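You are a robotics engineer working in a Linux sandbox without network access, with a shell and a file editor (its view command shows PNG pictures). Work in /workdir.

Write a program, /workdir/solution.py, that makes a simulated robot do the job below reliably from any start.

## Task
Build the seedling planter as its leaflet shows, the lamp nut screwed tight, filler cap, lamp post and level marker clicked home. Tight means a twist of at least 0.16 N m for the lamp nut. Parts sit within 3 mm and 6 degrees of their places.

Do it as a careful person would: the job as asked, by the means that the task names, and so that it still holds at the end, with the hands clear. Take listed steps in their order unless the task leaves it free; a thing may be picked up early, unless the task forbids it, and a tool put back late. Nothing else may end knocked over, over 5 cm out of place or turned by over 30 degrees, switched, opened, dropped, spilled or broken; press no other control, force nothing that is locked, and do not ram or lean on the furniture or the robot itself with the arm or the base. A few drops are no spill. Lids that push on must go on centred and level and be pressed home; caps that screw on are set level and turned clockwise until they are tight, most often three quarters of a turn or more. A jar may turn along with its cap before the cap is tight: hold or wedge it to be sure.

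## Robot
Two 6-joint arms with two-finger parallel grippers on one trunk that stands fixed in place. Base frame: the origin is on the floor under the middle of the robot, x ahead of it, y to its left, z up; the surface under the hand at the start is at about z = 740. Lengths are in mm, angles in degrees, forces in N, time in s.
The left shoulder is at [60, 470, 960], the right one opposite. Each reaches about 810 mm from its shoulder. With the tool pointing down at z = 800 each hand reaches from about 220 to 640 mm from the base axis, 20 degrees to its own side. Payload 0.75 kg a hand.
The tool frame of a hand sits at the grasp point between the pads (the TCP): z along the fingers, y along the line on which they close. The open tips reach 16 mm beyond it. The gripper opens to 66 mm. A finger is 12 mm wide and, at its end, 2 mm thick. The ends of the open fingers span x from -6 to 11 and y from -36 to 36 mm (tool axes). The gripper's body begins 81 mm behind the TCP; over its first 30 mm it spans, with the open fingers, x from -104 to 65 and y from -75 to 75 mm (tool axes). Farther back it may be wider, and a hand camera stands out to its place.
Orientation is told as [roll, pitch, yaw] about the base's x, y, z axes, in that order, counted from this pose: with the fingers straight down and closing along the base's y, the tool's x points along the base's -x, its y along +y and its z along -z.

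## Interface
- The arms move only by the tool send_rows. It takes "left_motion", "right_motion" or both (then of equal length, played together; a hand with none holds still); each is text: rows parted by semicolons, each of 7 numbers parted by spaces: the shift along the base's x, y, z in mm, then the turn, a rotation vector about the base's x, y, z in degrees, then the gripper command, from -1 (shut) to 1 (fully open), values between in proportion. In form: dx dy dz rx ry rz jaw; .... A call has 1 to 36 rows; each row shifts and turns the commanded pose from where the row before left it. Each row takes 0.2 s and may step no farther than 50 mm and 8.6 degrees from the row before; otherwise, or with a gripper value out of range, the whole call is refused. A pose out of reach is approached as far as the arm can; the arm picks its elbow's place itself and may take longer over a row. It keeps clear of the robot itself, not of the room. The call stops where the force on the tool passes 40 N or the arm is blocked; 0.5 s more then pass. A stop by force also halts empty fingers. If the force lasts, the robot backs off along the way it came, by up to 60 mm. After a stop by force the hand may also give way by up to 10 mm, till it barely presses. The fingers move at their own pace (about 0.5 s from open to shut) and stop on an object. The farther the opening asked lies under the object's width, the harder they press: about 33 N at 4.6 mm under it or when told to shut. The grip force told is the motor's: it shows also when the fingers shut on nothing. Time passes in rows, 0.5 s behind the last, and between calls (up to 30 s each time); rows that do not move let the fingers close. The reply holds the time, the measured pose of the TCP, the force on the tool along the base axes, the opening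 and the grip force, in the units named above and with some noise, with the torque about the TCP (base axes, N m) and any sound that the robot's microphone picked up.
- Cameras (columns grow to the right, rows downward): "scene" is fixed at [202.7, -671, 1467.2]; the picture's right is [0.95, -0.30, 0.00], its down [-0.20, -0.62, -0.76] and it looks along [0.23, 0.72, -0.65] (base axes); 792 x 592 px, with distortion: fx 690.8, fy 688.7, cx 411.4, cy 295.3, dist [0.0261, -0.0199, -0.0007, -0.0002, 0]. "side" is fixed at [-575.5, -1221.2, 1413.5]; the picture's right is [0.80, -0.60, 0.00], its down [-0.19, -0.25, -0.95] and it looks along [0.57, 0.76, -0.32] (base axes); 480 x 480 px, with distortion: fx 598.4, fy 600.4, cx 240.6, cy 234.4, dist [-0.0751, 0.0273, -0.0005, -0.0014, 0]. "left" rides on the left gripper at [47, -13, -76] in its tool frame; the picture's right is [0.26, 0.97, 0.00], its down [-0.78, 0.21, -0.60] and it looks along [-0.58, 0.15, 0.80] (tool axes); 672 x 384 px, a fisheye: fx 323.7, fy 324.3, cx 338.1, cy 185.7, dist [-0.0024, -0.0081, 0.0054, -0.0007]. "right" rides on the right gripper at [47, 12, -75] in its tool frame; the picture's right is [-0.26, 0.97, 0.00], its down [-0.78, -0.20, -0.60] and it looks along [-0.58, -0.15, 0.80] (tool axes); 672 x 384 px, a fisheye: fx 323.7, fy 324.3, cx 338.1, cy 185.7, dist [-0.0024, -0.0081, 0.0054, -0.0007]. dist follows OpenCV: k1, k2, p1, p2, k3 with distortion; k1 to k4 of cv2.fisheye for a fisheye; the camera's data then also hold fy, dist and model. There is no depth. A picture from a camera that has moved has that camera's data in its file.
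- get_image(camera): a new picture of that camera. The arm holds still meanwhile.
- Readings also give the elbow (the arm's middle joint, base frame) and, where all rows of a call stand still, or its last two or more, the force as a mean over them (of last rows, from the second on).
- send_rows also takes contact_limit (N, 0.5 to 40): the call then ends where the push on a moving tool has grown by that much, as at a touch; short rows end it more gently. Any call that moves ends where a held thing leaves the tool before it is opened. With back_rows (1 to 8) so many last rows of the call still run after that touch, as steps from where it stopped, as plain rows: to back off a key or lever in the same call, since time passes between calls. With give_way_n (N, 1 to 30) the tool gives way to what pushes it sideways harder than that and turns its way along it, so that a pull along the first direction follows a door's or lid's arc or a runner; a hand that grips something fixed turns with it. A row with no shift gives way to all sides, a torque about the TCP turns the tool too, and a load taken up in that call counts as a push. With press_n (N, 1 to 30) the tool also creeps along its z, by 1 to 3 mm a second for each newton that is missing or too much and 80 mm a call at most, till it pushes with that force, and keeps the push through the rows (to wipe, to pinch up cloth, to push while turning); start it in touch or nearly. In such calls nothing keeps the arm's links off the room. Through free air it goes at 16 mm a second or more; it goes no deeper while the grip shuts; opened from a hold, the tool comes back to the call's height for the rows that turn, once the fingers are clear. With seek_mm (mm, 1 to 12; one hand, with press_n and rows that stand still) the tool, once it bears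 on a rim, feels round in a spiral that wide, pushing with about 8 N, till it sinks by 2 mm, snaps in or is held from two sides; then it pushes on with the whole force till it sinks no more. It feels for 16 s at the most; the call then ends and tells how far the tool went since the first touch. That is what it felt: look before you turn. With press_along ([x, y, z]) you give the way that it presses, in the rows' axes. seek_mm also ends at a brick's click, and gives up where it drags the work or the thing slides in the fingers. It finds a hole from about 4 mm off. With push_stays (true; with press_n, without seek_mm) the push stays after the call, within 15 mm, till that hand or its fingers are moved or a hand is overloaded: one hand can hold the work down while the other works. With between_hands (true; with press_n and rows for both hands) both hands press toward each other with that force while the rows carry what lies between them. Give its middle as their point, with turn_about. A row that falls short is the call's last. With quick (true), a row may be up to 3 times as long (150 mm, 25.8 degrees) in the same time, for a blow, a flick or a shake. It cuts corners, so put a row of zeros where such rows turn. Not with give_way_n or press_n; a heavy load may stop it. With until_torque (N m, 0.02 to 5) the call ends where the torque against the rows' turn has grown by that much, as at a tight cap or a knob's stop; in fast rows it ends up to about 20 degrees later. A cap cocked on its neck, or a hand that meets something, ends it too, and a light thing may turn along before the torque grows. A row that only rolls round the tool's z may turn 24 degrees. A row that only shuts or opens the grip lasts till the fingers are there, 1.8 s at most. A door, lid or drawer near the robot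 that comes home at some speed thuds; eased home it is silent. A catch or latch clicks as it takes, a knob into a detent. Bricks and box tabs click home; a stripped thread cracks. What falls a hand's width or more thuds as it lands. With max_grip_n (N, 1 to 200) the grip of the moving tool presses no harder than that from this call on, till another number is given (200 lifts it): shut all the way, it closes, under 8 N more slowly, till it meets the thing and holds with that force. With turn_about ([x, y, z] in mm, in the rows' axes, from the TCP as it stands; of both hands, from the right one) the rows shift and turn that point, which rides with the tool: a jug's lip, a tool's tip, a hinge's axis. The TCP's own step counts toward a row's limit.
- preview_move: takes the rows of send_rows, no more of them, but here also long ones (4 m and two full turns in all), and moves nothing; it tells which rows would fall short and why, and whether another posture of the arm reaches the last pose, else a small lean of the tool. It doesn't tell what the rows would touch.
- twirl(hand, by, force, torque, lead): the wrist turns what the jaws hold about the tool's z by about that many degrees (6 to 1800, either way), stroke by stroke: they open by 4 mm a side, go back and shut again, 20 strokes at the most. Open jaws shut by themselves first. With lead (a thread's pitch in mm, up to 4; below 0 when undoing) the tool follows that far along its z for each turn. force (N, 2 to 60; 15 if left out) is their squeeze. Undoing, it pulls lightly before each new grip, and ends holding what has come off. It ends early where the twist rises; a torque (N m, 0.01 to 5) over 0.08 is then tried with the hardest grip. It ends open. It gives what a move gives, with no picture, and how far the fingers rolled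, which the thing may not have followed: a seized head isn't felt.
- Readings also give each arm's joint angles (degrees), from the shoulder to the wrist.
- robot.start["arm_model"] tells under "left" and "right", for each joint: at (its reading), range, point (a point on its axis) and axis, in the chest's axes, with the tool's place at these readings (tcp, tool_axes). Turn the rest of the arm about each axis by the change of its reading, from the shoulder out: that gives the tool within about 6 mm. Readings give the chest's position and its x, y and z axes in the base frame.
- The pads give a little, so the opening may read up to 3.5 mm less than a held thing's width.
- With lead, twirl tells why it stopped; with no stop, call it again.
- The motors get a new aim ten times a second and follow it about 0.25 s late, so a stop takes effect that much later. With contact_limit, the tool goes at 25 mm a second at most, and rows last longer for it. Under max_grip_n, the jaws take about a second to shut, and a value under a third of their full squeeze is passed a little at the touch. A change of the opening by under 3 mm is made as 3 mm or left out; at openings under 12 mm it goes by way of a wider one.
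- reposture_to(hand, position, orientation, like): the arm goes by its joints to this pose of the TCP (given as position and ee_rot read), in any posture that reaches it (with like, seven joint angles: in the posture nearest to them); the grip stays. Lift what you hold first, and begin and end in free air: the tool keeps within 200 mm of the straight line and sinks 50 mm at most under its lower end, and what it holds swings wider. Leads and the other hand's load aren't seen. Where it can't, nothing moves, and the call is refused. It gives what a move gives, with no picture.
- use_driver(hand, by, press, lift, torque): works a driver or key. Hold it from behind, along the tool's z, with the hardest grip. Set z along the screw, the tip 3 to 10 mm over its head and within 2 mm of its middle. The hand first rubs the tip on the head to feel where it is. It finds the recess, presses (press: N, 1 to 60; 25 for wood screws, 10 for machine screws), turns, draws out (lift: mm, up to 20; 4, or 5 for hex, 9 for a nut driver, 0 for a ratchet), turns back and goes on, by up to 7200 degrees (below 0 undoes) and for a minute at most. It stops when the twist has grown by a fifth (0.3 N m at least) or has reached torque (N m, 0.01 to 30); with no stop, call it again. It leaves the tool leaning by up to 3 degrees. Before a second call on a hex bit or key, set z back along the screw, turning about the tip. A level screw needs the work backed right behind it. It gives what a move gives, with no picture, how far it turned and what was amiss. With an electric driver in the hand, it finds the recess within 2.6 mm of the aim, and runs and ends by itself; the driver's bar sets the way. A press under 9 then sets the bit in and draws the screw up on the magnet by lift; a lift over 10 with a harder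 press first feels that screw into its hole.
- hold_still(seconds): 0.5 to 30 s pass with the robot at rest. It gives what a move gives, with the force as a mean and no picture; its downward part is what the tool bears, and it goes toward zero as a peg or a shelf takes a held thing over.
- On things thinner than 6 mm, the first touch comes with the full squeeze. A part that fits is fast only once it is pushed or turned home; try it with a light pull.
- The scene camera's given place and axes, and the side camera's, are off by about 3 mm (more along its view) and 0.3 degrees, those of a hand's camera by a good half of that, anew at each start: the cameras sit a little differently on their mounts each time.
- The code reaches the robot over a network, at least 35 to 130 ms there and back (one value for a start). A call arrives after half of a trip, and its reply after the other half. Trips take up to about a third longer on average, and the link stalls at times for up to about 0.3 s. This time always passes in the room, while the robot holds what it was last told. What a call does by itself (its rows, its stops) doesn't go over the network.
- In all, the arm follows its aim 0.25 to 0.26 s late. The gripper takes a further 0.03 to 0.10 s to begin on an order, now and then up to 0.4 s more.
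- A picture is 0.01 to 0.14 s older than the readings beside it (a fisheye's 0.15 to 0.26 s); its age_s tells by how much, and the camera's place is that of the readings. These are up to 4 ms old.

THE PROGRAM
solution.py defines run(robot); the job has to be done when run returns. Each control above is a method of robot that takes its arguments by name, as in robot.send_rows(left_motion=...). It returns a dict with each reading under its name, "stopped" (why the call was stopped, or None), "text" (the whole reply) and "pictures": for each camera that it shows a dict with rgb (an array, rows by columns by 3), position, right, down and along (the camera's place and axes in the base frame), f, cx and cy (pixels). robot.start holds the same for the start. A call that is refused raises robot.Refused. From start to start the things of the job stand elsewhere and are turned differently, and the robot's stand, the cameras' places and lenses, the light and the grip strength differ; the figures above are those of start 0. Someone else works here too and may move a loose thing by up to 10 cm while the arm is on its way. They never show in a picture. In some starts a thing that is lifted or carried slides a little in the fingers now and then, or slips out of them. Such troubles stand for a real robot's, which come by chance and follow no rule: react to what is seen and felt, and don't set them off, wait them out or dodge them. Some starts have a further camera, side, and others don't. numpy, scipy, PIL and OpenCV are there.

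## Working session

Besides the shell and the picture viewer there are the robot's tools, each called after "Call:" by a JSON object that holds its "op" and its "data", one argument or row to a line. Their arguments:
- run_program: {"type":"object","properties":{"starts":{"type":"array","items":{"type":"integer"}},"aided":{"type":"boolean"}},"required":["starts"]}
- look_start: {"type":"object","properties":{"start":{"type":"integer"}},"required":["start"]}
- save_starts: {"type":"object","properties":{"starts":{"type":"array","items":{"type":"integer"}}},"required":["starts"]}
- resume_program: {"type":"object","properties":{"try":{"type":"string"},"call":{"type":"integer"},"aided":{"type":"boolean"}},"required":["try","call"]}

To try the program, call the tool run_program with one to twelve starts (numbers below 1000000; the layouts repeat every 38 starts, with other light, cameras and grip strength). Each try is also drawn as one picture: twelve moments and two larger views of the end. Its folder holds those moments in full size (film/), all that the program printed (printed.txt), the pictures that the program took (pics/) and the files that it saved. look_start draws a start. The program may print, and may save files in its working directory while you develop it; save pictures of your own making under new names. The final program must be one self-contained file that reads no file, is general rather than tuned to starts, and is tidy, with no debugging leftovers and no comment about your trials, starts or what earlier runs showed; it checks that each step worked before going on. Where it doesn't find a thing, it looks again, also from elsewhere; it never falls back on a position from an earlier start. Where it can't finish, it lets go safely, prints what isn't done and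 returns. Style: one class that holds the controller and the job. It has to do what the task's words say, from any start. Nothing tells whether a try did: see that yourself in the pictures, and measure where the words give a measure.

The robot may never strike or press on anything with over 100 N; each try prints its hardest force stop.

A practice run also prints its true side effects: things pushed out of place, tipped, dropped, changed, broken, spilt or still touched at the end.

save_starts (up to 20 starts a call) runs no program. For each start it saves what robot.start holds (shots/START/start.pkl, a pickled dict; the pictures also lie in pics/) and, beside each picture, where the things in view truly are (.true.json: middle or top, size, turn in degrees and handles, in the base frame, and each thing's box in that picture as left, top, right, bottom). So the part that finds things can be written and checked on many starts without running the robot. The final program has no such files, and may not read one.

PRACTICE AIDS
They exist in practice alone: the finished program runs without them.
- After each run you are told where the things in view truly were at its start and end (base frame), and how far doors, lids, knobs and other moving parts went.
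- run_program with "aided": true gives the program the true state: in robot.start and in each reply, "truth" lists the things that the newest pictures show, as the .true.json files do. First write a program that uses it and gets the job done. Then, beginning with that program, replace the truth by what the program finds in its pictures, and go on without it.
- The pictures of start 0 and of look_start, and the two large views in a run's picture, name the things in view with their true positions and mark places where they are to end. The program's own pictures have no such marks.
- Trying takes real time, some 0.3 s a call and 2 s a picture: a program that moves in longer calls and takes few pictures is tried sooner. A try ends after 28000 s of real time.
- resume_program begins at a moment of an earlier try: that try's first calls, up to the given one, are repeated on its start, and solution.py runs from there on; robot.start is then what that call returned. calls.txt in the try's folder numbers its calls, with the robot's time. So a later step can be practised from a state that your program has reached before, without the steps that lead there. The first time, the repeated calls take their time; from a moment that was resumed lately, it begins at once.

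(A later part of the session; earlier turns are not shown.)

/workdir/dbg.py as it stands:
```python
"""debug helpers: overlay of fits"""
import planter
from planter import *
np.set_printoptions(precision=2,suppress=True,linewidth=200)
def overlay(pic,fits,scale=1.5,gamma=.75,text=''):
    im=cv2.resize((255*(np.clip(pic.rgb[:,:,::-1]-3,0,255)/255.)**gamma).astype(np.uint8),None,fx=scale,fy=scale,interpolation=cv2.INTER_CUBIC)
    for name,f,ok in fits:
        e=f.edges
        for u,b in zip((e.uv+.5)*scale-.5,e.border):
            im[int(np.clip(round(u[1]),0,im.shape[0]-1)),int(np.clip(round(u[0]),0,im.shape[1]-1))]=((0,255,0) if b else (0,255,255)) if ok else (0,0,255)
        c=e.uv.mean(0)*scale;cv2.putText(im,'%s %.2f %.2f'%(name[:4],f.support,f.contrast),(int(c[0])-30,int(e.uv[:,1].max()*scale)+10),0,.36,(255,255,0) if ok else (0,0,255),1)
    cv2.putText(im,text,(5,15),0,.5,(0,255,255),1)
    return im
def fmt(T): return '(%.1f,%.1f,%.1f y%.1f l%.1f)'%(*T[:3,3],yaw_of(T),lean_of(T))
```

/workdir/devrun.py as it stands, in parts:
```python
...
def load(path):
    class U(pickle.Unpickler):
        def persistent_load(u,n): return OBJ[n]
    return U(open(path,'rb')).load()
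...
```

```bash
cd /workdir && sed -n 88,245p src/2_eye.py
```

```text
    start = c.P + c.lift
    bare = np.flatnonzero(c.seen)
    bare = bare[pierced(model, start[bare], eye) == 0]
    i = bare[pic.free[pixels(pic, uv[bare])]]
    end = start + 300 * unit(c.P - eye)
    behind = np.zeros(len(start), int)
    for other, place in others:
        there = inverse(place) @ pose
        i = i[pierced(other, apply(there, start[i]), apply(there, eye)) == 0]
        hit = other.colours[pierced(other, apply(there, start[i]), apply(there, end[i]))]
        behind[i] = np.where(hit > 0, hit, behind[i])
    hit = model.colours[pierced(model, start[i], end[i])]
    inner, outer = model.colours[c.part[i]], np.where(hit > 0, hit, behind[i])
    return placed(pic, pose, Bag(P=c.P[i], across=c.across[i], inner=inner, outer=outer, outline=c.outline[i],
                                 border=c.outline[i] & (inner != outer), share=len(i) / max(len(bare), 1)))


def placed(pic, pose, edges):
    """Gives edges their pixels and normals at pose, and how far each moves along its normal with a nudge of the pose."""
    P, across = apply(pose, edges.P), edges.across @ pose[:3, :3].T
    edges.uv = project(pic, P)
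    slope = (project(pic, P[:, None] + 0.01 * np.eye(3)) - edges.uv[:, None]) / 0.01
    along = np.einsum('nij,ni->nj', slope, np.cross(across, P))
    normal = unit(np.c_[-along[:, 1], along[:, 0]])
    edges.normal = normal * np.sign(np.einsum('nij,ni,nj->n', slope, across, normal))[:, None]
    moves = np.einsum('nij,nj->ni', slope, edges.normal) @ pose[:3, :3]
    edges.moves = np.c_[moves, np.cross(edges.P, moves)]
    return edges


def find_edges(pic, edges, reach):
    """How far along its normal each edge truly lies (pixels), and how clear it is (0 to 1)."""
    steps = np.arange(-reach - 1.5, reach + 1.6, 0.5)
    side = np.c_[-edges.normal[:, 1], edges.normal[:, 0]][:, None]
    spots = edges.uv[:, None] + steps[:, None] * edges.normal[:, None]
    line = sum(cv2.remap(pic.linear, (spots + k * side).astype(np.float32), None, cv2.INTER_LINEAR,
                         borderMode=cv2.BORDER_REPLICATE) for k in (-1.2, 0, 1.2)) / 3
    drop = line[:, :-4] - line[:, 4:]
    light = np.exp(TINTS[:, :1])
    colours = np.c_[light, light * TINTS[:, 1:]]
    key = unit((colours[edges.inner] - colours[edges.outer]) * [0.12, 0.6, 1]) * [0.3, 0.8, 1]
    plain = ~edges.border | (edges.inner == COLOURS.index('steel'))
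    # Among other parts the shade washes colours out, so there the step in brightness counts by itself too.
    shaded = 0.2 * drop[..., 0] * np.sign(key[:, :1]) * (edges.outer[:, None] > 0)
    strength = np.where(plain[:, None], 0.25 * abs(drop[..., 0]), np.maximum((drop * key[:, None]).sum(2), shaded))
    a, b, c = strength[:, :-2], strength[:, 1:-1], strength[:, 2:]
    score = ((b >= a) & (b > c)) * np.clip(b, 0, 0.06) * np.exp(-0.5 * (steps[3:-3] / (0.6 * reach)) ** 2)
    rows, best = np.arange(len(score)), score.argmax(1)
    a, b, c = a[rows, best], b[rows, best], c[rows, best]
    offset = steps[3:-3][best] + 0.25 * np.clip((a - c) / (a - 2 * b + c - 1e-9), -1, 1)
    return offset, (score[rows, best] > 0) * np.clip((b - 0.008) / 0.04, 0, 1) * np.where(plain, 0.5, 1)


def contrast(pic, edges, chosen, shifts, depth):
    """For each shift (pixels): how well the chosen edges part their own colour from the rest, from -1 to 1."""
    i = np.flatnonzero(chosen & (edges.inner != COLOURS.index('steel')))
    i = i[::len(i) // 90 + 1]
    inside, outside = (pixels(pic, edges.uv[i] + shifts[:, None] + k * depth * edges.normal[i]) for k in (-1, 1))
    step = pic.chance[(edges.inner[i], *inside)] - pic.chance[(edges.inner[i], *outside)]
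    return (step * pic.free[inside] * pic.free[outside]).sum(1) / max(len(i), 1)


def fit(pic, model, pose, spread, others=()):
    """Fits a model to the picture from pose (camera's frame), whose nudge has the covariance spread.

    Gives the pose found, what the picture alone tells about a nudge of it, and how well it fits; None if out of view.
    """
    edges = visible_edges(pic, model, pose, others)
    if edges.border.sum() < 10:
        return None
    doubt = 3 * np.sqrt(((edges.moves @ spread) * edges.moves).sum(1).max())
    move = np.zeros(6)
    if doubt > 4:
        steps = np.linspace(-1, 1, 2 * int(min(doubt, 18)) + 1) * min(doubt, 70)
        shifts = np.stack(np.meshgrid(steps, steps), -1).reshape(-1, 2)
        score = contrast(pic, edges, edges.border, shifts, 1 + steps[1] - steps[0]) - 0.15 * (norm(shifts) / doubt) ** 2
        weighted = edges.moves.T * 5 / len(edges.P)
        move = spread @ np.linalg.solve(np.eye(6) + weighted @ edges.moves @ spread,
                                        weighted @ edges.normal @ shifts[score.argmax()])
    first = min(doubt, 4 + 40 * model.size / norm(apply(pose, model.middle)), 14)
    for k, reach in enumerate([r for r in (14, 10, 7, 5) if r <= first] + [4, 3, 2, 2]):
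        found = pose @ nudge(move)
        if doubt > 4 and (k == 0 or reach == 3):
            edges = visible_edges(pic, model, found, others)
            if edges.border.sum() < 10:
                return None
        offset, clear = find_edges(pic, placed(pic, found, edges), reach)
        weight = clear / (1 + (3 * offset / reach) ** 2) ** 2 / max(0.5, reach / 3) ** 2
        # The last column lets the whole outline swell, as blur and errors of the model make it seem to.
        swell = edges.outline * (0.25 + 0.1 * norm(edges.moves[:, :3]))
        moves = np.c_[edges.moves, swell]
        sums = (moves.T * weight) @ np.c_[moves, offset]
        sums = sums[:6] - np.outer(sums[:6, 6], sums[6]) / (sums[6, 6] + 1)
        weights, pull = sums[:, :6], sums[:, 7]
        move = spread @ np.linalg.solve(np.eye(6) + weights @ spread, pull + weights @ move)
    close = (abs(offset) < 0.8 + 0.25 * norm(edges.moves[:, :3])) & (clear > 0.1)
    # Borders in the shade of other parts may not show, so those against the table can vouch for the fit alone.
    score, support, parting = max((close[chosen].mean() + max(parting, 0) / 2, close[chosen].mean(), parting)
                                  for chosen in (edges.border, edges.border & (edges.outer == 0))
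                                  if chosen.sum() >= min(20, edges.border.sum())
                                  for parting in contrast(pic, edges, chosen, np.zeros((1, 2)), 2.5))
    return Bag(pose=found, weights=weights, pull=pull, edges=edges, count=edges.border.sum(), share=edges.share,
               support=support, contrast=parting, score=score)


def fit_mount(pic, mount, gap):
    """The camera's true pose on the tool, from the open fingers' edges in its picture."""
    P = np.vstack([np.linspace(a, b, n) for a, b, n in FINGER_EDGES])
    along = np.vstack([np.tile(np.subtract(b, a), (n, 1)) for a, b, n in FINGER_EDGES])
    P, along, out = (np.vstack([v, v * [1, -1, 1]]) for v in (P + [0, gap / 2, 0], along, P - [4, 2, 0]))
    across = np.cross(along, P - mount[:3, 3])
    black = np.full(len(P), COLOURS.index('black'))
    edges = Bag(P=P, across=unit(across * (across * out).sum(1)[:, None]), inner=black, outer=0 * black, border=black > 0)
    prior = np.diag(np.array([1.5, 1.5, 1.8, 0.002, 0.002, 0.002]) ** -2.0)
    move = np.zeros(6)
    for reach in (16, 14, 10, 6, 4, 3, 2, 2):
        found = mount @ nudge(move)
        offset, clear = find_edges(pic, placed(pic, inverse(found), edges), reach)
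        moves = -edges.moves @ adjoint(found)
        weighted = moves.T * clear / (1 + (2 * offset / reach) ** 2) ** 2 / max(0.7, reach / 4) ** 2
        move = move + np.linalg.solve(weighted @ moves + prior, weighted @ offset - prior @ move)
    return mount @ nudge(move)


def silhouette(pic, model, pose):
    """About the pixels that a model covers at pose (camera's frame), with a margin."""
    covered, uv = np.zeros(pic.free.shape, np.uint8), project(pic, apply(pose, model.P)).astype(np.int32)
    for part in np.unique(model.part):
        cv2.fillConvexPoly(covered, cv2.convexHull(uv[model.part == part]), 1)
    return cv2.dilate(covered, np.ones((5, 5), np.uint8)) > 0


def grain(pic):
    """The direction of the edge at each pixel, as a doubled angle, so that it is the same in any light."""
    level = np.log(cv2.GaussianBlur(pic.rgb, (0, 0), 1.2) + np.float32(8))
    slope = cv2.Sobel(level, -1, 1, 0) + 1j * cv2.Sobel(level, -1, 0, 1)
    doubled = (slope * slope).sum(2) / ((abs(slope) ** 2).sum(2) + 0.15)
    return np.dstack([doubled.real, doubled.imag]).astype(np.float32)


def unmoved(before, now):
    """Whether a patch of an earlier picture's grain fits the present grain best where it was."""
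    fits = cv2.matchTemplate(np.pad(now, ((12, 12), (12, 12), (0, 0))), before, cv2.TM_CCORR)
    return fits[11:14, 11:14].max() >= max(fits.max(), 0.35 * (before ** 2).sum())


def patches(pic, camera, chance, height, cell, swell):
    """The likely pixels, cast onto a level plane: the middles of the cells of each connected patch."""
    rows, columns = np.nonzero(cv2.blur(chance, (3, 3))[::2, ::2] > 0.55)
    sight = rays(pic, 2.0 * np.c_[columns, rows]) @ camera[:3, :3].T
    sight = sight[sight[:, 2] < -0.3]
    spots = camera[:2, 3] + sight[:, :2] * ((height - camera[2, 3]) / sight[:, 2:])
    grid = np.zeros((np.ptp(WORK_AREA, axis=0) // cell + 1).astype(int), np.uint8)
    grid[tuple(((spots[within(spots, WORK_AREA)] - WORK_AREA[0]) // cell).astype(int).T)] = 1
    count, labels = cv2.connectedComponents(cv2.dilate(grid, np.ones((2 * swell + 1,) * 2, np.uint8)))
    return [(np.argwhere(labels == k) + 0.5) * cell + WORK_AREA[0] for k in range(1, count)
            if 0.15 < grid[labels == k].sum() / 100]
```

```bash
cd /workdir && cat devrun.py; cat build.sh; cat v/zz.py; cat v/replay.py; cat v/dry.py
```

```text
"""dev wrapper: logs, overlays, checkpoints"""
import sys,os,json,pickle,time,traceback,importlib
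sys.path.insert(0,'/workdir')
from dbg import *
class Rob:
    def __init__(s,robot,n=0): s.r=robot;s.start=robot.start;s.n=n;s.log=[];s.last=robot.start;s.Refused=robot.Refused;s.truth=robot.start.get('truth')
    def __getattr__(s,name):
        f=getattr(s.r,name)
        def g(**kw):
            t=time.time();r=f(**kw);s.n+=1
            if 'time_s' in r: s.last=r
            if r.get('truth'): s.truth=r['truth']
            s.log.append(dict(n=s.n,name=name,kw=kw,r={k:v for k,v in r.items() if k!='pictures'},dt=time.time()-t,pic={c:{k:v for k,v in p.items() if k!='rgb'} for c,p in r.get('pictures',{}).items()}))
            extra=[l for l in r.get('text','').split('\n') if l and not l.startswith(('time_s','left_','right_','chest','stops so far','stopped in row')) and 'joints allow' not in l] if name!='get_image' else []
            if r.get('stopped') or extra: print('   #%d'%s.n,name,'STOP' if r.get('stopped') else '',r.get('stopped') or '',extra)
            return r
        return g
D6=np.array([1,1,1,DEGREE,DEGREE,DEGREE])
class Dev(Builder):
    verbose=2;depth=0
    def say(s,*a): print('#%d'%s.robot.n,*a,flush=True)
    def photograph(s,h): s.pic=super().photograph(h);s.fits=[];return s.pic
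    def match(s,pic,h,t):
        f=super().match(pic,h,t)
        if f: s.fits.append([t.name,f,False]);f.t=t
        return f
    def absorb(s,h,t,f):
        for e in s.fits:
            if e[1] is f: e[2]=True
        super().absorb(h,t,f)
    def look(s,h,*w,**k):
        was={id(t):s.pose(t) for t in w if t.base is not None};known=[t.known for t in s.things]
        ok=super().look(h,*w,**k);os.makedirs('ov',exist_ok=True)
        fits=[e for e in s.fits if e[2] or e[1].support>.45 or e[0] in [t.name for t in w]]
        cv2.imwrite('ov/%03d.jpg'%s.robot.n,overlay(s.pic,fits,text=str(s.robot.n)),[cv2.IMWRITE_JPEG_QUALITY,92])
        q={}
        for n,f,o in s.fits:
            if o or id(f.t) not in q: q[id(f.t)]='%.2f/%.2f/%d'%(f.support,f.contrast,f.count)
        s.say(' look',h.name[0],' '.join('%s%s[%s] d=%s'%('' if t.seen else '!',t.name,q.get(id(t),''),(difference(was[id(t)],s.pose(t))/D6).round(1) if id(t) in was and t.base is not None else '') for t in w),
              *[('+' if t.known else 'LOST ')+t.name+('(%.0f,%.0f)[%s]'%(*s.pose(t)[:2,3],q.get(id(t),''))) for t,k in zip(s.things,known) if k!=t.known])
        s.dump('ov/%03d.pkl'%s.robot.n,h=h.name)
        return ok
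    def drive(s,h,path,free=True,**k):
        q0=h.q;r=super().drive(h,path,free,**k)
        e=forward(h.shoulder,h.q)[0][:3,3]-forward(h.shoulder,path[-1])[0][:3,3]
        if s.verbose>1: s.say('   drive',h.name[0],len(path),'mv',((path[-1]-q0)/DEGREE).round(1),'err',((h.q-path[-1])/DEGREE).round(2),'tcp',e.round(1),'' if free else 'C F%s gap %s'%(s.F,h.gap))
        return r
    def grip(s,h,o): super().grip(h,o);s.say(' grip %.0f'%o,'gap',h.gap,'F',s.robot.last[h.name+'_grip_force'])
    def roll(s,h,a,**k): super().roll(h,a,**k);s.say('   roll to %.0f at %.1f twist %.2f gap %.1f z %.1f'%(a/DEGREE,h.q[5]/DEGREE,h.twist,h.gap,s.pose(h)[2,3]),h.stopped or '')
    def pick(s,t,w):
        T=s.pose(t)@w.grasp;s.say('PICK',t.name,fmt(s.pose(t)),w.hand.name,'cost %.1f tilt %.0f'%(w.cost,180-lean_of(T)),(s.joints(w.hand,T)/DEGREE).round(0));return super().pick(t,w)
    def find(s,t,*a):
        try: return super().find(t,*a)
        except Trouble as e:
            if 'not to be found' in str(e): raise RuntimeError(str(e))
            raise
    def set_down(s,h,seat,spin): s.say('SET DOWN',h.held.name,fmt(seat));return super().set_down(h,seat,spin)
    def miss(s,t,p,seat):
        m=super().miss(t,p,seat);s.say(' miss',t.name,(m/D6).round(1));return m
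    def send(s,h,aims,*a,**k):
        try: return super().send(h,aims,*a,**k)
        finally:
            s.F=s.robot.last[h.name+'_contact_force'];s.Tq=s.robot.last[h.name+'_ft_torque']
    def insist(s,step,*a):
        if step.__name__!='rest': s.checkpoint('%s %s'%(step.__name__,a[0] if a else ''))
        return super().insist(step,*a)
    def dump(s,path,**k):
        class P(pickle.Pickler):
            def persistent_id(p,o): return 'grain' if isinstance(o,np.ndarray) and o.ndim==3 and o.shape[0]>300 else NAMED.get(id(o))
        P(open(path,'wb')).dump(dict(n=s.robot.n,state={k:v for k,v in s.__dict__.items() if k not in('robot','pic','fits')},**k))
    def checkpoint(s,tag):
        s.dump('ck_%03d.pkl'%s.robot.n,tag=tag);s.say('CHECKPOINT',tag,'t=%.0f'%s.robot.last['time_s'],'real %.0f'%(time.time()-T0))
    def show(s):
        print('; '.join(t.name+fmt(s.pose(t)) for t in s.things if t.base is not None))
        for h in s.hands: x=s.x[h.slot];print(h.name,'off',x[:6]/DEGREE,'sag',x[6:12]/DEGREE,'shift',x[12:15],'lag',(h.lag[:12]/DEGREE).round(2))
    def resume(s):
        steps=[(s.fetch_trough,)]*(not s.the('pump').done)
        for n,fs in FITTINGS.items(): steps+=[(s.fit_in,n,how) for how in fs[sum(t.done for t in s.all(n)):]]
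        return steps+[(s.tighten,)]
OBJ={**{'k:'+n:k for n,k in KINDS.items()},**{'m:'+n:k.model for n,k in KINDS.items()},'bare':BARE_POST,'holder':EMPTY_HOLDER,'leaf':LEAFLET.model,'standing':STANDING,'grain':np.zeros((384,672,2),np.float32)}
NAMED={id(o):n for n,o in OBJ.items()}
def load(path):
    class U(pickle.Unpickler):
        def persistent_load(u,n): return OBJ[n]
    return U(open(path,'rb')).load()
T0=time.time()
def begin(robot,ck=None,cls=Dev):
    if ck is None: return cls(Rob(robot))
    c=load(ck);b=cls.__new__(cls);b.__dict__.update(c['state']);b.robot=Rob(robot,c['n'])
    return b
def guard(b,f):
    try: f()
    except Exception: traceback.print_exc(file=sys.stdout)
    finally:
        b.checkpoint('end');b.show();pickle.dump(b.robot.log,open('log.pkl','wb'))
#!/bin/sh
cd /workdir && cat src/[0-9]_*.py > planter.py
"""zz.py run n:name[:k] ... zoom on fitted things"""
import sys;sys.path.insert(0,'/workdir')
from v.replay import *
import v.m as M
run=glob.glob('runs/%s*'%sys.argv[1])[0];F=Fake(run);out=[];size=int(os.environ.get('S',600))
for a in sys.argv[2:]:
    n,name,*k=a.split(':');b,h=restore(run,int(n),F)
    t=b.all(name)[int(k[0])] if k else h.held if h.held and h.held.name==name else min([t for t in b.all(name) if t.base is not None],key=lambda t:norm(b.relative(h,t)[0][:3,3]))
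    pose=b.relative(h,t)[0];free=b.pic.free
    e=visible_edges(b.pic,t.model,pose,[(o.model,b.relative(h,o)[0]) for o in b.things if o.known and o is not t]);o,c=find_edges(b.pic,e,4)
    im=zoom(b.pic,e.uv,size,float(os.environ.get('G',1.3)),extra=(e.uv+o[:,None]*e.normal)[c>.05],pad=float(os.environ.get('P',.8)));cv2.putText(im,a,(5,15),0,.5,(0,255,255));out.append(im)
    if h.held is t: print(a,fmt(b.pose(t)),'in tool',(t.base@nudge(b.x[t.slot]))[:3,3],'nudge',b.x[t.slot]/[1,1,1,DEGREE,DEGREE,DEGREE])
M.montage(out,'v/a.png',min(len(out),1800//size))
"""offline re-look: usage run call... ; uses saved state before/after"""
import sys;sys.path.insert(0,'/workdir')
from devrun import *
import glob
from PIL import Image
class Fake:
    def __init__(s,run):
        s.run=run;s.log={l['n']:l for l in pickle.load(open(run+'/log.pkl','rb'))};s.n=0
        files=sorted([f for f in glob.glob(run+'/pics/*.png') if 'left' in f or 'right' in f],key=lambda f:int(os.path.basename(f).split('_')[0]))
        calls=[n for n in sorted(s.log) if s.log[n]['name']=='get_image' and s.log[n]['kw']['camera'] in('left','right')]
        s.files=dict(zip(calls,files[-len(calls):]))
    def get_image(s,camera):
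        l=s.log[s.n];p=dict(l['pic'][camera]);assert camera in s.files[s.n]
        p['rgb']=np.array(Image.open(s.files[s.n]).convert('RGB'));return {'pictures':{camera:p}}
def restore(run,n,fake=None):
    c=load('%s/ov/%03d.pkl'%(run,n));b=Dev.__new__(Dev);b.__dict__.update(c['state']);b.robot=fake or Fake(run);b.robot.n=n
    h=[h for h in b.hands if h.name==c['h']][0];b.photograph(h)
    return b,h
def zoom(pic,uv,size=360,gain=1.5,extra=None,pad=.65):
    c=(uv.min(0)+uv.max(0))/2;h=np.ptp(uv,axis=0).max()*pad;k=size/2/h
    im=cv2.warpAffine((255*np.clip(pic.rgb[:,:,::-1]/255*gain,0,1)**.8).astype(np.uint8),np.array([[k,0,size/2-k*c[0]],[0,k,size/2-k*c[1]]]),(size,size),flags=cv2.INTER_CUBIC)
    for u in (uv-c)*k+size/2: cv2.circle(im,(int(round(u[0])),int(round(u[1]))),1,(0,0,255),-1)
    if extra is not None:
        for u in (extra-c)*k+size/2: cv2.circle(im,(int(round(u[0])),int(round(u[1]))),1,(0,255,0),-1)
    return im
"""kinematic dry run: dry.py [-v] layouts..."""
import sys;sys.path.insert(0,'/workdir')
from dbg import *
import pickle,time,traceback
PO=pickle.load(open('/workdir/v/poses.pkl','rb'))
LEAF={0:(724,150),1:(724,70),2:(730,40),3:(741,68),6:(722,30),10:(720,-5),13:(717,42),14:(712,-35),15:(730,-15),17:(741,38),18:(731,55),22:(726,38),30:(718,-22),33:(730,55)}
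def layout(k):
    P=dict(PO[k]);P['post']=[upright(686,-296 if k else -194)]
    if 'nut' in P and P['nut'][0][1,3]>0: del P['nut']
    for n in('cap','nut'):
        j=k
        while n not in P:
            j=(j+1)%38;c=PO[j].get(n)
            if c and c[0][1,3]<200 and min(distance(KINDS[m].model.parts,apply(inverse(T),c[0][:3,3]+[0,0,9])[None])[0] for m in P for T in P[m])>45: P[n]=c
    return P
class R:
    def __init__(s,st): s.start=st
class Dry(Builder):
    def __init__(s,k,v):
        super().__init__(R(pickle.load(open('/workdir/shots/%d/start.pkl'%k,'rb'))));s.v=v;s.t=0;s.pics=0;s.notes=[];s.worst=99;s.parks=0
        for n,Ts in layout(k).items():
            for t,T in zip(s.all(n),Ts): s.put(t,None,T,[0]*6)
        s.floor=0;tr=s.pose(s.the('trough'));s.fixtures.append(obstacle(LEAFLET.model,upright(*LEAF.get(k,(tr[0,3]+140,tr[1,3])))@LEAFLET_SLOPE))
        s.workplace=max(WORKPLACES, key=lambda pose: min(s.trough_room(pose), 20))
        for h,o in zip(s.hands,(2.5,2.5)): s.x[h.slot.start+4]=o*DEGREE
    def survey(s): pass
    def find_all(s): pass
    def send(s,h,aims,*a,**k): s.t+=.2*len(aims)+.6;return True
    def roll(s,h,a,**k):
        if k and getattr(s,'turned',0)>38: a=h.q[5]
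        s.t+=.2*abs(a-h.q[5])/.35+1;s.turned=getattr(s,'turned',0)+max(a-h.q[5],0);h.q=np.r_[h.q[:5],a];h.twist=.35*(s.turned>38)
    def drive(s,h,path,free=True,**k):
        s.t+=.2*len(path)+1;h.q=np.array(path[-1])
        if min(q[4] for q in path)<6*DEGREE or max(abs(q[5]) for q in path)>178*DEGREE: s.notes.append('LIMIT')
        return True
    def bear(s,h,st): return super().bear(h,[(p,0*f,r) for p,f,r in st])
    def grip(s,h,o): h.opening=o;h.gap=max(o,getattr(s,'w',0)-1);s.t+=1.2
    def look(s,h,*w,**k):
        s.pics+=1
        for t in w:
            t.seen=True
            if t.name=='nut' and t.done: t.base=frame((0,0,178))
        return True
    def push(s,h,*a): s.t+=3;s.snaps=1
    def insist(s,f,*a): return f(*a)
    def set_down(s,h,*a): s.notes[-1]+='P';return super().set_down(h,*a)
    def pick(s,t,w):
        s.w=w.width;T=s.pose(t)@w.grasp;tilt=(180-lean_of(w.grasp))*np.sign(-w.grasp[2,0])
        if s.v: print('PICK',t.name,fmt(s.pose(t)),w.hand.name,'cost %.1f tilt %.0f'%(w.cost,tilt),(s.joints(w.hand,T)/DEGREE).round(0))
        s.notes.append('%s%s%.0f/%.0f'%(t.name[:3],w.hand.name[0].upper(),w.cost,tilt));return super().pick(t,w)
    def let_go(s,h,o):
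        if s.v and h.held: print('   drop',fmt(s.pose(h.held)),(h.q/DEGREE).round(0))
        return super().let_go(h,o)
    def job(s):
        s.fetch_trough()
        for n,fs in FITTINGS.items():
            for how in fs: s.fit_in(n,how)
        s.tighten();s.withdraw()
def one(a):
    k,v=a;b=Dry(k,v);t=time.time()
    try: b.job()
    except Exception as e:
        b.notes.append('\n   FAIL '+(repr(e) if isinstance(e,Trouble) and not v else traceback.format_exc()))
    return '%d t=%d pics=%d cpu=%.0f %s'%(k,b.t,b.pics,time.time()-t,' '.join(n for n in b.notes if v or not n.endswith(('0/0','0/10','0/-10'))))
if __name__=='__main__':
    v='-v' in sys.argv;ks=[int(a) for a in sys.argv[1:] if a!='-v'] or range(38)
    import multiprocessing as mp
    for r in (map if v else mp.Pool(2).imap)(one,[(k,v) for k in ks]): print(r,flush=True)
```

```bash
cd /workdir && grep -v "  drive" runs/028_start15/printed.txt | cut -c1-220 | tail -90; ls runs/028_start15 runs/028_start15/film
```

```text
#361  miss plug [-1.5  1.8 30.9  0.4  0.3 -0.1]
#362  miss plug [-0.   0.1  5.7  0.3  0.2 -0.1]
#363  grip 38 gap 37.7 F 0.1
#365  look l plug[1.00/0.56/52] d=[ 0.1 -0.3 -0.1 -0.3  0.2 -0. ] deck[1.00/0.92/60] d=[-0.  -0.1 -0.   0.  -0.  -0. ]
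#365  miss plug [ 0.2 -0.2 -0.1 -0.4  0.2 -0. ]
#365 CHECKPOINT fit_in plug t=594 real 764
#365 PICK plug (584.9,512.1,740.1 y-0.0 l0.1) left cost 0.0 tilt 0 [  4.  46. -20.   2.  63. -87.]
#367  look l plug[0.93/0.96/90] d=[-1.2 -0.6  0.1  0.   0.   0. ]
#373  grip 0 gap 26.4 F 33.0
#375  look l plug[0.80/0.91/65] d=[-0.5  0.5  0.4  1.   0.2  0. ]
#377  look l plug[] d=[-0.4 -0.6 -0.1  0.  -0.  -0. ] deck[0.95/0.78/48] d=[-0.  -0.4 -0.   0.  -0.   0.1]
#380  look l plug[] d=[-0.1  0.  -0.1  0.  -0.  -0. ] deck[0.97/0.82/34] d=[-0.1 -0.   0.   0.  -0.   0. ]
#380  miss plug [-1.6  1.6 30.3  0.6  0.3 -0.1]
#381  miss plug [0.  0.4 6.6 0.3 0.2 0. ]
#382  grip 38 gap 38.3 F 0.3
#384  look l plug[1.00/0.64/44] d=[-0.1  1.7  0.  -0.2 -0.9 -0.2] deck[0.95/0.73/65] d=[-0.1  1.1  0.2 -0.  -0.2 -0.2]
#384  miss plug [-0.   0.5 -0.1 -0.2 -0.6 -0. ]
#384 CHECKPOINT fit_in plug t=623 real 803
#384 PICK plug (774.3,408.6,740.5 y-0.0 l0.1) left cost 2.9 tilt 38 [  -3.   66.  -49.  -11.   37. -161.]
#386  look l plug[0.91/0.96/90] d=[-1.2 -0.8  0.  -0.  -0.   0. ]
#390  grip 0 gap 26.7 F 33.3
#392  look l plug[0.89/0.67/73] d=[-0.7  0.   1.2 -0.1 -0.4  0. ]
#395  look l plug[] d=[-0.5 -0.5 -0.1 -0.1 -0.  -0.1] deck[1.00/0.78/41] d=[-0.1 -0.5  0.  -0.  -0.   0. ]
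#401  look l plug[] d=[ 0.3 -0.2  0.3 -0.1 -0.1  0.1] deck[0.94/0.83/42] d=[ 0.1 -0.2 -0.  -0.   0.   0. ]
#401  miss plug [ 0.1 -0.9 31.8 -0.1  0.1  0.1]
#402  miss plug [ 1.9 -1.4  9.3 -0.6 -0.2  0.4]
#403  grip 38 gap 37.7 F 0.1
#405  look l plug[0.74/0.73/72] d=[ 0.3  0.3 -0.1 -0.3  0.8  0. ] deck[1.00/0.99/50] d=[-0.   0.1 -0.1  0.   0.   0. ]
#405  miss plug [ 0.3  0.2 -0.1 -0.3  0.7  0. ]
#405 CHECKPOINT fit_in dome t=659 real 851
#405 PICK dome (424.0,-371.3,740.1 y0.0 l0.0) right cost 0.0 tilt 0 [16. 26. 24. -2. 40. 93.]
#408  look r dome[0.49/0.53/74] d=[0.1 2.1 0.1 0.  0.  0. ]
#412  grip 0 gap 43.2 F 32.4
#414  look r dome[0.69/0.51/55] d=[-0.8 -0.7 -3.1  2.   1.6 -0. ]
#416  look r dome[] d=[ 1.1  1.  -0.1  0.1 -0.   0.2] deck[0.95/0.95/57] d=[ 0.5  0.1  0.1 -0.   0.   0. ]
#420  look r dome[] d=[ 0.1 -0.1  0.   0.   0.  -0. ] deck[1.00/0.95/53] d=[ 0.  -0.2  0.   0.   0.   0. ]
#420  miss dome [-1.5  0.   5.3  0.4  0.1 -0.1]
#421  miss dome [-0.9  0.7  5.2  0.4 -0.   0. ]
#422  grip 54 gap 54.2 F 0.1
#424  look r dome[0.75/0.36/63] d=[-0.  -0.4 -0.2  0.7 -1.  -0.1] deck[0.97/0.81/70] d=[ 0.1  0.1  0.1  0.   0.  -0.1]
#424  miss dome [-0.1 -0.4 -0.2  0.7 -1.   0. ]
#424 CHECKPOINT fit_in dome t=694 real 905
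#424 PICK dome (522.6,-400.1,740.2 y0.0 l0.0) right cost 0.1 tilt 10 [  7.  35.   7.   8.  41. -42.]
#426  look r dome[0.77/0.54/74] d=[-0.4  0.2  0.1 -0.  -0.  -0. ]
#430  grip 0 gap 42.9 F 32.6
#432  look r dome[0.82/0.58/49] d=[ 0.4 -0.2 -1.2 -0.1 -0.4  0.1]
#434  look r dome[] d=[-0.1  0.3 -0.1  0.   0.   0. ] deck[1.00/0.98/36] d=[ 0.2  0.7 -0.2 -0.1  0.  -0. ]
#437  look r dome[] d=[ 0.  -0.2  0.1 -0.  -0.  -0. ] deck[1.00/0.84/35] d=[ 0.1 -0.2 -0.1 -0.  -0.  -0. ]
#437  miss dome [-0.9  1.3  7.4  0.6  0.3 -0.3]
#439  look r dome[] d=[-0.1  0.  -0.2 -0.   0.  -0. ] deck[1.00/0.86/36] d=[ 0.   0.1 -0.  -0.  -0.   0. ]
#442  look r dome[] d=[-0.  -0.   0.1 -0.  -0.  -0. ] deck[1.00/0.81/36] d=[-0.  -0.1 -0.1 -0.   0.   0. ]
#442  miss dome [ 1.4  0.5  7.5  0.2 -0.2  0.1]
#444  look r dome[] d=[ 0.  -0.1  0.1 -0.  -0.  -0. ] deck[1.00/0.84/36] d=[ 0.1  0.  -0.  -0.  -0.   0. ]
#447  look r dome[] d=[ 0.   0.  -0.1 -0.  -0.   0. ] deck[1.00/0.82/36] d=[-1.1  1.4 -0.2 -0.2  0.  -0.1]
#447  miss dome [ 2.1 -0.6  8.1 -0.3 -0.1  0. ]
#449  look r dome[] d=[ 0.  -0.1 -0.  -0.  -0.  -0. ] deck[1.00/0.83/36] d=[-0.1 -0.2 -0.1  0.   0.   0. ]
#452  look r dome[0.62/0.36/39] d=[ 0.2  0.5 -0.1  0.6 -0.3  0. ] deck[1.00/0.82/39] d=[ 0.1  0.1 -0.   0.   0.   0. ]
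#452  miss dome [-1.1 -0.8 -0.4 -0.1  0.2 -0.2]
#453  miss dome [ 0.   0.7 -0.5  0.1  0.1 -0.1]
#454  grip 54 gap 54.5 F 0.0
#456  look r dome[0.66/0.34/61] d=[ 0.6 -0.1 -0.   0.2  0.9  0. ] deck[1.00/0.87/50] d=[ 0.   0.1 -0.1  0.  -0.   0. ]
#456  miss dome [ 0.6 -0.2  0.1  0.2  0.9 -0. ]
#456 CHECKPOINT fit_in dome t=744 real 1020
#456 PICK dome (611.0,-363.5,740.3 y-0.0 l0.0) right cost 0.5 tilt 20 [  9.  43.  -7.  10.  36. 153.]
#458  look r dome[0.86/0.74/44] d=[ 0.8  0.5 -0.  -0.   0.   0. ]
#461  grip 0 gap 43.2 F 32.8
#463  look r dome[0.76/0.46/33] d=[-0.2  0.2 -1.2 -0.  -0.1  0. ]
#466  look r dome[] d=[ 0.4 -0.4 -0.2 -0.1 -0.   0. ] deck[1.00/0.86/34] d=[ 0.1 -0.3  0.   0.   0.  -0. ]
#470  look r dome[] d=[ 0.   0.1 -0.1 -0.  -0.  -0. ] deck[0.83/0.63/29] d=[ 0.   0.1  0.   0.  -0.  -0. ]
#470  miss dome [-1.6 -0.7 -0.3 -0.3  0.5  0. ]
#471  miss dome [-0.5  0.2 -0.4  0.  -0.3  0.1]
#472  grip 54 gap 54.5 F 0.0
#474  look r dome[0.82/0.48/44] d=[ 0.8  0.1  0.2 -0.4  0.6 -0. ] deck[1.00/0.86/53] d=[ 0.2 -0.2  0.  -0.  -0.  -0. ]
#474  miss dome [ 0.6  0.3  0.2 -0.4  0.6  0. ]
#474 CHECKPOINT fit_in dome t=782 real 1090
#474 PICK post (687.2,-296.1,739.8 y0.2 l0.2) right cost 4.0 tilt 45 [ 21.  38. -17. -33.  30.  45.]
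#476  look r post[0.84/0.90/83] d=[-1.1  0.5  0.  -0.  -0.  -0.2]
#480  grip 0 gap 15.1 F 33.1
   #481 send_rows STOP stopped in row 6 (right hand): the held thing left the tool; the commanded pose is now the measured one []
Trouble: the post slipped out.
Trouble: no way to carry the dome.
Trouble: no way to carry the dome.
Trouble: no way to carry the dome.
Trouble: no way to carry the dome.
Trouble: no way to carry the dome.
Not done: fit the dome, fit the post, fit the head, fit the nut, tighten the nut.
#483 CHECKPOINT end t=806 real 1114
trough(397.8,24.9,740.0 y-178.7 l0.1); deck(398.5,23.3,795.2 y-178.9 l0.4); head(508.5,-280.2,739.6 y175.2 l0.1); post(691.3,-296.7,740.0 y0.0 l0.0); pump(443.6,-2.0,746.0 y-178.6 l0.1); pot(502.1,47.7,773.5 y-178.9 l1.0
left off [ 0.75  0.37 -0.4  -1.72  0.83  1.24] sag [ 0.   -0.01 -0.04  0.    0.04  0.  ] shift [-0.73  0.76  0.19] lag [-0.08 -0.15 -0.09 -0.44 -0.3  -0.3   0.17  0.95  0.44  0.03  0.2   0.1 ]
right off [-0.64  0.09  0.51  2.25 -0.45 -3.32] sag [ 0.   -0.   -0.08 -0.15 -0.17  0.  ] shift [ 1.08 -3.42  1.58] lag [-0.08 -0.16 -0.06 -0.57 -0.27 -0.3   0.12  1.37  0.48  0.06  0.15  0.12]
runs/028_start15:
calls.txt
ck_000.pkl
ck_026.pkl
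ck_034.pkl
ck_117.pkl
ck_136.pkl
ck_155.pkl
ck_196.pkl
ck_218.pkl
ck_240.pkl
ck_261.pkl
ck_280.pkl
ck_300.pkl
ck_321.pkl
ck_342.pkl
ck_365.pkl
ck_384.pkl
ck_405.pkl
ck_424.pkl
ck_456.pkl
ck_474.pkl
ck_483.pkl
film
film.png
log.pkl
ov
pics
printed.txt
solution.py

runs/028_start15/film:
00_0s.png
01_41s.png
02_68s.png
03_106s.png
04_144s.png
05_203s.png
06_258s.png
07_358s.png
08_443s.png
09_614s.png
10_719s.png
11_806s.png
```

```bash
cd /workdir && grep -n "#47[4-9]\|#48" runs/028_start15/printed.txt | cut -c1-250; tail -12 runs/028_start15/calls.txt | cut -c1-300; python - <<'E'
import pickle
L=pickle.load(open('runs/028_start15/log.pkl','rb'))
for l in L[-8:]:
    print(l['n'],l['name'],l['kw'] if l['n']>=480 else '');print(l['r'].get('text','')[:900] if l['n'] in(480,481) else '')
E
```

```text
51:#48    drive l 17 mv [  6.2  26.3 -52.4   2.   26.8 105.5] err [ 0.07 -0.22  0.46  0.17 -0.34 -0.06] tcp [ 0.4  1.3 -0.2] 
572:#474  look r dome[0.82/0.48/44] d=[ 0.8  0.1  0.2 -0.4  0.6 -0. ] deck[1.00/0.86/53] d=[ 0.2 -0.2  0.  -0.  -0.  -0. ]
573:#474  miss dome [ 0.6  0.3  0.2 -0.4  0.6  0. ]
574:#474 CHECKPOINT fit_in dome t=782 real 1090
575:#474 PICK post (687.2,-296.1,739.8 y0.2 l0.2) right cost 4.0 tilt 45 [ 21.  38. -17. -33.  30.  45.]
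576:#475    drive r 31 mv [-36.2 -17.9  28.4 -22.1 -32.1 193.6] err [ 0.15 -0.18  0.38 -0.6   0.07  0.63] tcp [-1.5  0.  -0.4] 
577:#476  look r post[0.84/0.90/83] d=[-1.1  0.5  0.  -0.  -0.  -0.2]
578:#477    drive r 4 mv [-0.8  5.  -4.6  0.5 -0.8 -0.7] err [ 0.19  0.12  0.64 -1.34 -0.13  1.26] tcp [-1.8 -0.4 -4.5] 
579:#478    drive r 4 mv [-0.7  3.3 -4.1  1.9 -0.2 -2.1] err [-0.04 -0.02  0.04 -0.36 -0.14  0.47] tcp [ 0.5 -0.6  0.5] 
580:#479    drive r 1 mv [-0.   0.6 -0.6  0.5  0.1 -0.6] err [ 0.04 -0.07  0.15 -0.51 -0.15  0.67] tcp [-0.   0.   0.4] 
581:#480  grip 0 gap 15.1 F 33.1
582:   #481 send_rows STOP stopped in row 6 (right hand): the held thing left the tool; the commanded pose is now the measured one []
590:#482    drive r 14 mv [ -8.1 -57.   55.4  28.   42.6 -26. ] err [-0.2   0.3   1.04  0.1  -1.3  -0.21] tcp [-0.2 -0.5 -6.5] 
591:#483    drive l 2 mv [-0.   1.6  0.2  0.1 -0.7  0.3] err [-0.11  0.56  0.05  0.26  0.36 -0.58] tcp [-1.1  0.7 -2.6] 
592:#483 CHECKPOINT end t=806 real 1114
472 780.0 s send_rows
473 782.0 s send_rows
474 782.0 s get_image
475 790.4 s send_rows
476 790.5 s get_image
477 792.3 s send_rows
478 793.9 s send_rows
479 795.0 s send_rows
480 796.3 s send_rows
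481 798.5 s send_rows
482 804.4 s send_rows
483 805.7 s send_rows
476 get_image 

477 send_rows 

478 send_rows 

479 send_rows 

480 send_rows {'right_motion': '0.0000 0.0000 0.0000 0.0000 -0.0000 0.0000 -1.0000;0.0000 0.0000 0.0000 0.0000 0.0000 0.0000 -1.0000;0.0000 0.0000 0.0000 0.0000 0.0000 0.0000 -1.0000'}
time_s: 796.3
left_position: [289.0, 424.8, 995.4]
left_ee_rot: [1.1, -2.1, 0.4]
left_contact_force: [-0.7, 0.0, -0.9]
left_mean force: [-0.36, -0.02, -0.17]
left_ft_torque: [0.0, -0.09, 0.0]
left_finger_gap: 37.7
left_grip_force: 0.0
left_joint angles: [12.5, -23.7, 0.0, 126.0, -1.6, 76.0, 13.3]
left_elbow: [-4.9, 483.9, 1259.0]
right_position: [679.3, -288.5, 915.4]
right_ee_rot: [0.2, -46.0, -1.5]
right_contact_force: [-15.0, -6.9, 0.5]
right_mean force: [-16.01, -6.65, 0.95]
right_ft_torque: [0.28, -0.15, 0.14]
right_finger_gap: 15.1
right_grip_force: 33.1
right_joint angles: [21.2, 37.5, 0.0, 73.5, -33.7, 29.6, 46.2]
right_elbow: [274.0, -386.9, 1162.0]
right joints allow a turn about the tool's z of: [130.0, -220.0]
chest position: [0.1, -0.0, 960.0]
chest axes: [[1.0, 0.0, 0.0], [0.0, 1.0, 0.0], [0.0, 0.0, 1.0]]
481 send_rows {'right_motion': '1.7492 0.5162 32.9389 1.0092 -2.9265 -0.1843 -1.0000;-0.7553 -0.4568 11.3013 -0.0124 0.0060 -0.0535 -1.0000;-0.7519 -0.4591 11.3135 -0.0105 0.0036 -0.0557 -1.0000;-0.5281 -0.3246 7.9193 -0.0066 0.0023 -0.0405 -1.0000;-0.2268 -0.1399 3.3939 -0.0026 0.0009 -0.0177 -1.0000;0.0000 0.0000 0.0000 0.0000 0.0000 0.0000 -1.0000'}
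time_s: 798.5
left_position: [288.9, 424.8, 995.4]
left_ee_rot: [1.1, -2.1, 0.4]
left_contact_force: [-0.6, -0.1, -0.7]
left_ft_torque: [-0.04, -0.11, 0.03]
left_finger_gap: 37.7
left_grip_force: 0.1
left_joint angles: [12.5, -23.7, 0.0, 126.0, -1.6, 76.0, 13.3]
left_elbow: [-4.9, 483.9, 1259.0]
right_position: [681.2, -289.4, 955.4]
right_ee_rot: [-0.1, -46.8, -1.4]
right_contact_force: [8.6, 3.2, 1.8]
right_ft_torque: [0.0, 0.16, -0.09]
right_finger_gap: 0.0
right_grip_force: 26.1
right_joint angles: [21.2, 35.0, 0.0, 70.4, -30.2, 33.9, 41.6]
right_elbow: [265.9, -390.2, 1172.0]
right joints allow a turn about the tool's z of: [130.0, -210.0]
chest position: [0.1, -0.0, 960.0]
chest axes: [[1.0, 0.0, 0.0], [0.0, 1.0, 0.0], [0.0, 0.0, 1.0]]
stopped in row 6 (right hand): the held thing left the tool; the commanded pose is now the measured one
482 send_rows {'right_motion': '-2.3072 -2.4238 9.3168 0.1765 -0.4560 -0.1602 -1.0000;-7.4659 -5.6550 2.5527 -0.2853 1.1272 -0.4642 -1.0000;-14.0199 -10.2561 4.2138 -0.5102 2.0710 -0.8004 -1.0000;-26.4687 -17.2071 6.3112 -0.7802 3.7331 -1.2223 -1.0000;-36.2016 -19.9745 5.9845 -0.7512 4.8286 -1.2068 -1.0000;-37.8198 -17.4802 3.8067 -0.4650 4.7994 -0.8315 -1.0000;-39.0054 -15.1431 1.8991 -0.1875 4.7586 -0.5012 -1.0000;-39.8740 -12.9641 0.2081 0.0834 4.7135 -0.2074 -1.0000;-40.4948 -10.9286 -1.3135 0.3505 4.6671 0.0575 -1.0000;-40.9249 -9.0231 -2.7062 0.6173 4.6223 0.2998 -1.0000;-41.1986 -7.2314 -4.0046 0.8874 4.5806 0.5248 -1.0000;-37.5302 -5.0976 -4.7062 1.0460 4.1261 0.6603 -1.0000;-18.7825 -2.0468 -2.7255 0.6118 2.0528 0.3931 -1.0000;-9.3905 -0.9012 -1.4549 0.3286 1.0240 0.2121 -1.0000;-4.3783 -0.2957 -0.6991 0.1739 0.4707 0.1110 -1.0000;0.0000 0.0000 0.0000 0.0000 0.0000 0.0000 -1.0000'}

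483 send_rows {'left_motion': '-1.0471 0.3478 -6.9481 0.4892 1.7143 0.0195 0.1515;1.5440 -0.1187 -6.2001 0.2619 0.9113 -0.2485 0.1515;0.3216 -0.0734 -1.4117 0.0446 0.2107 -0.0547 0.1515;0.0000 0.0000 0.0000 0.0000 0.0000 0.0000 0.1515'}
```

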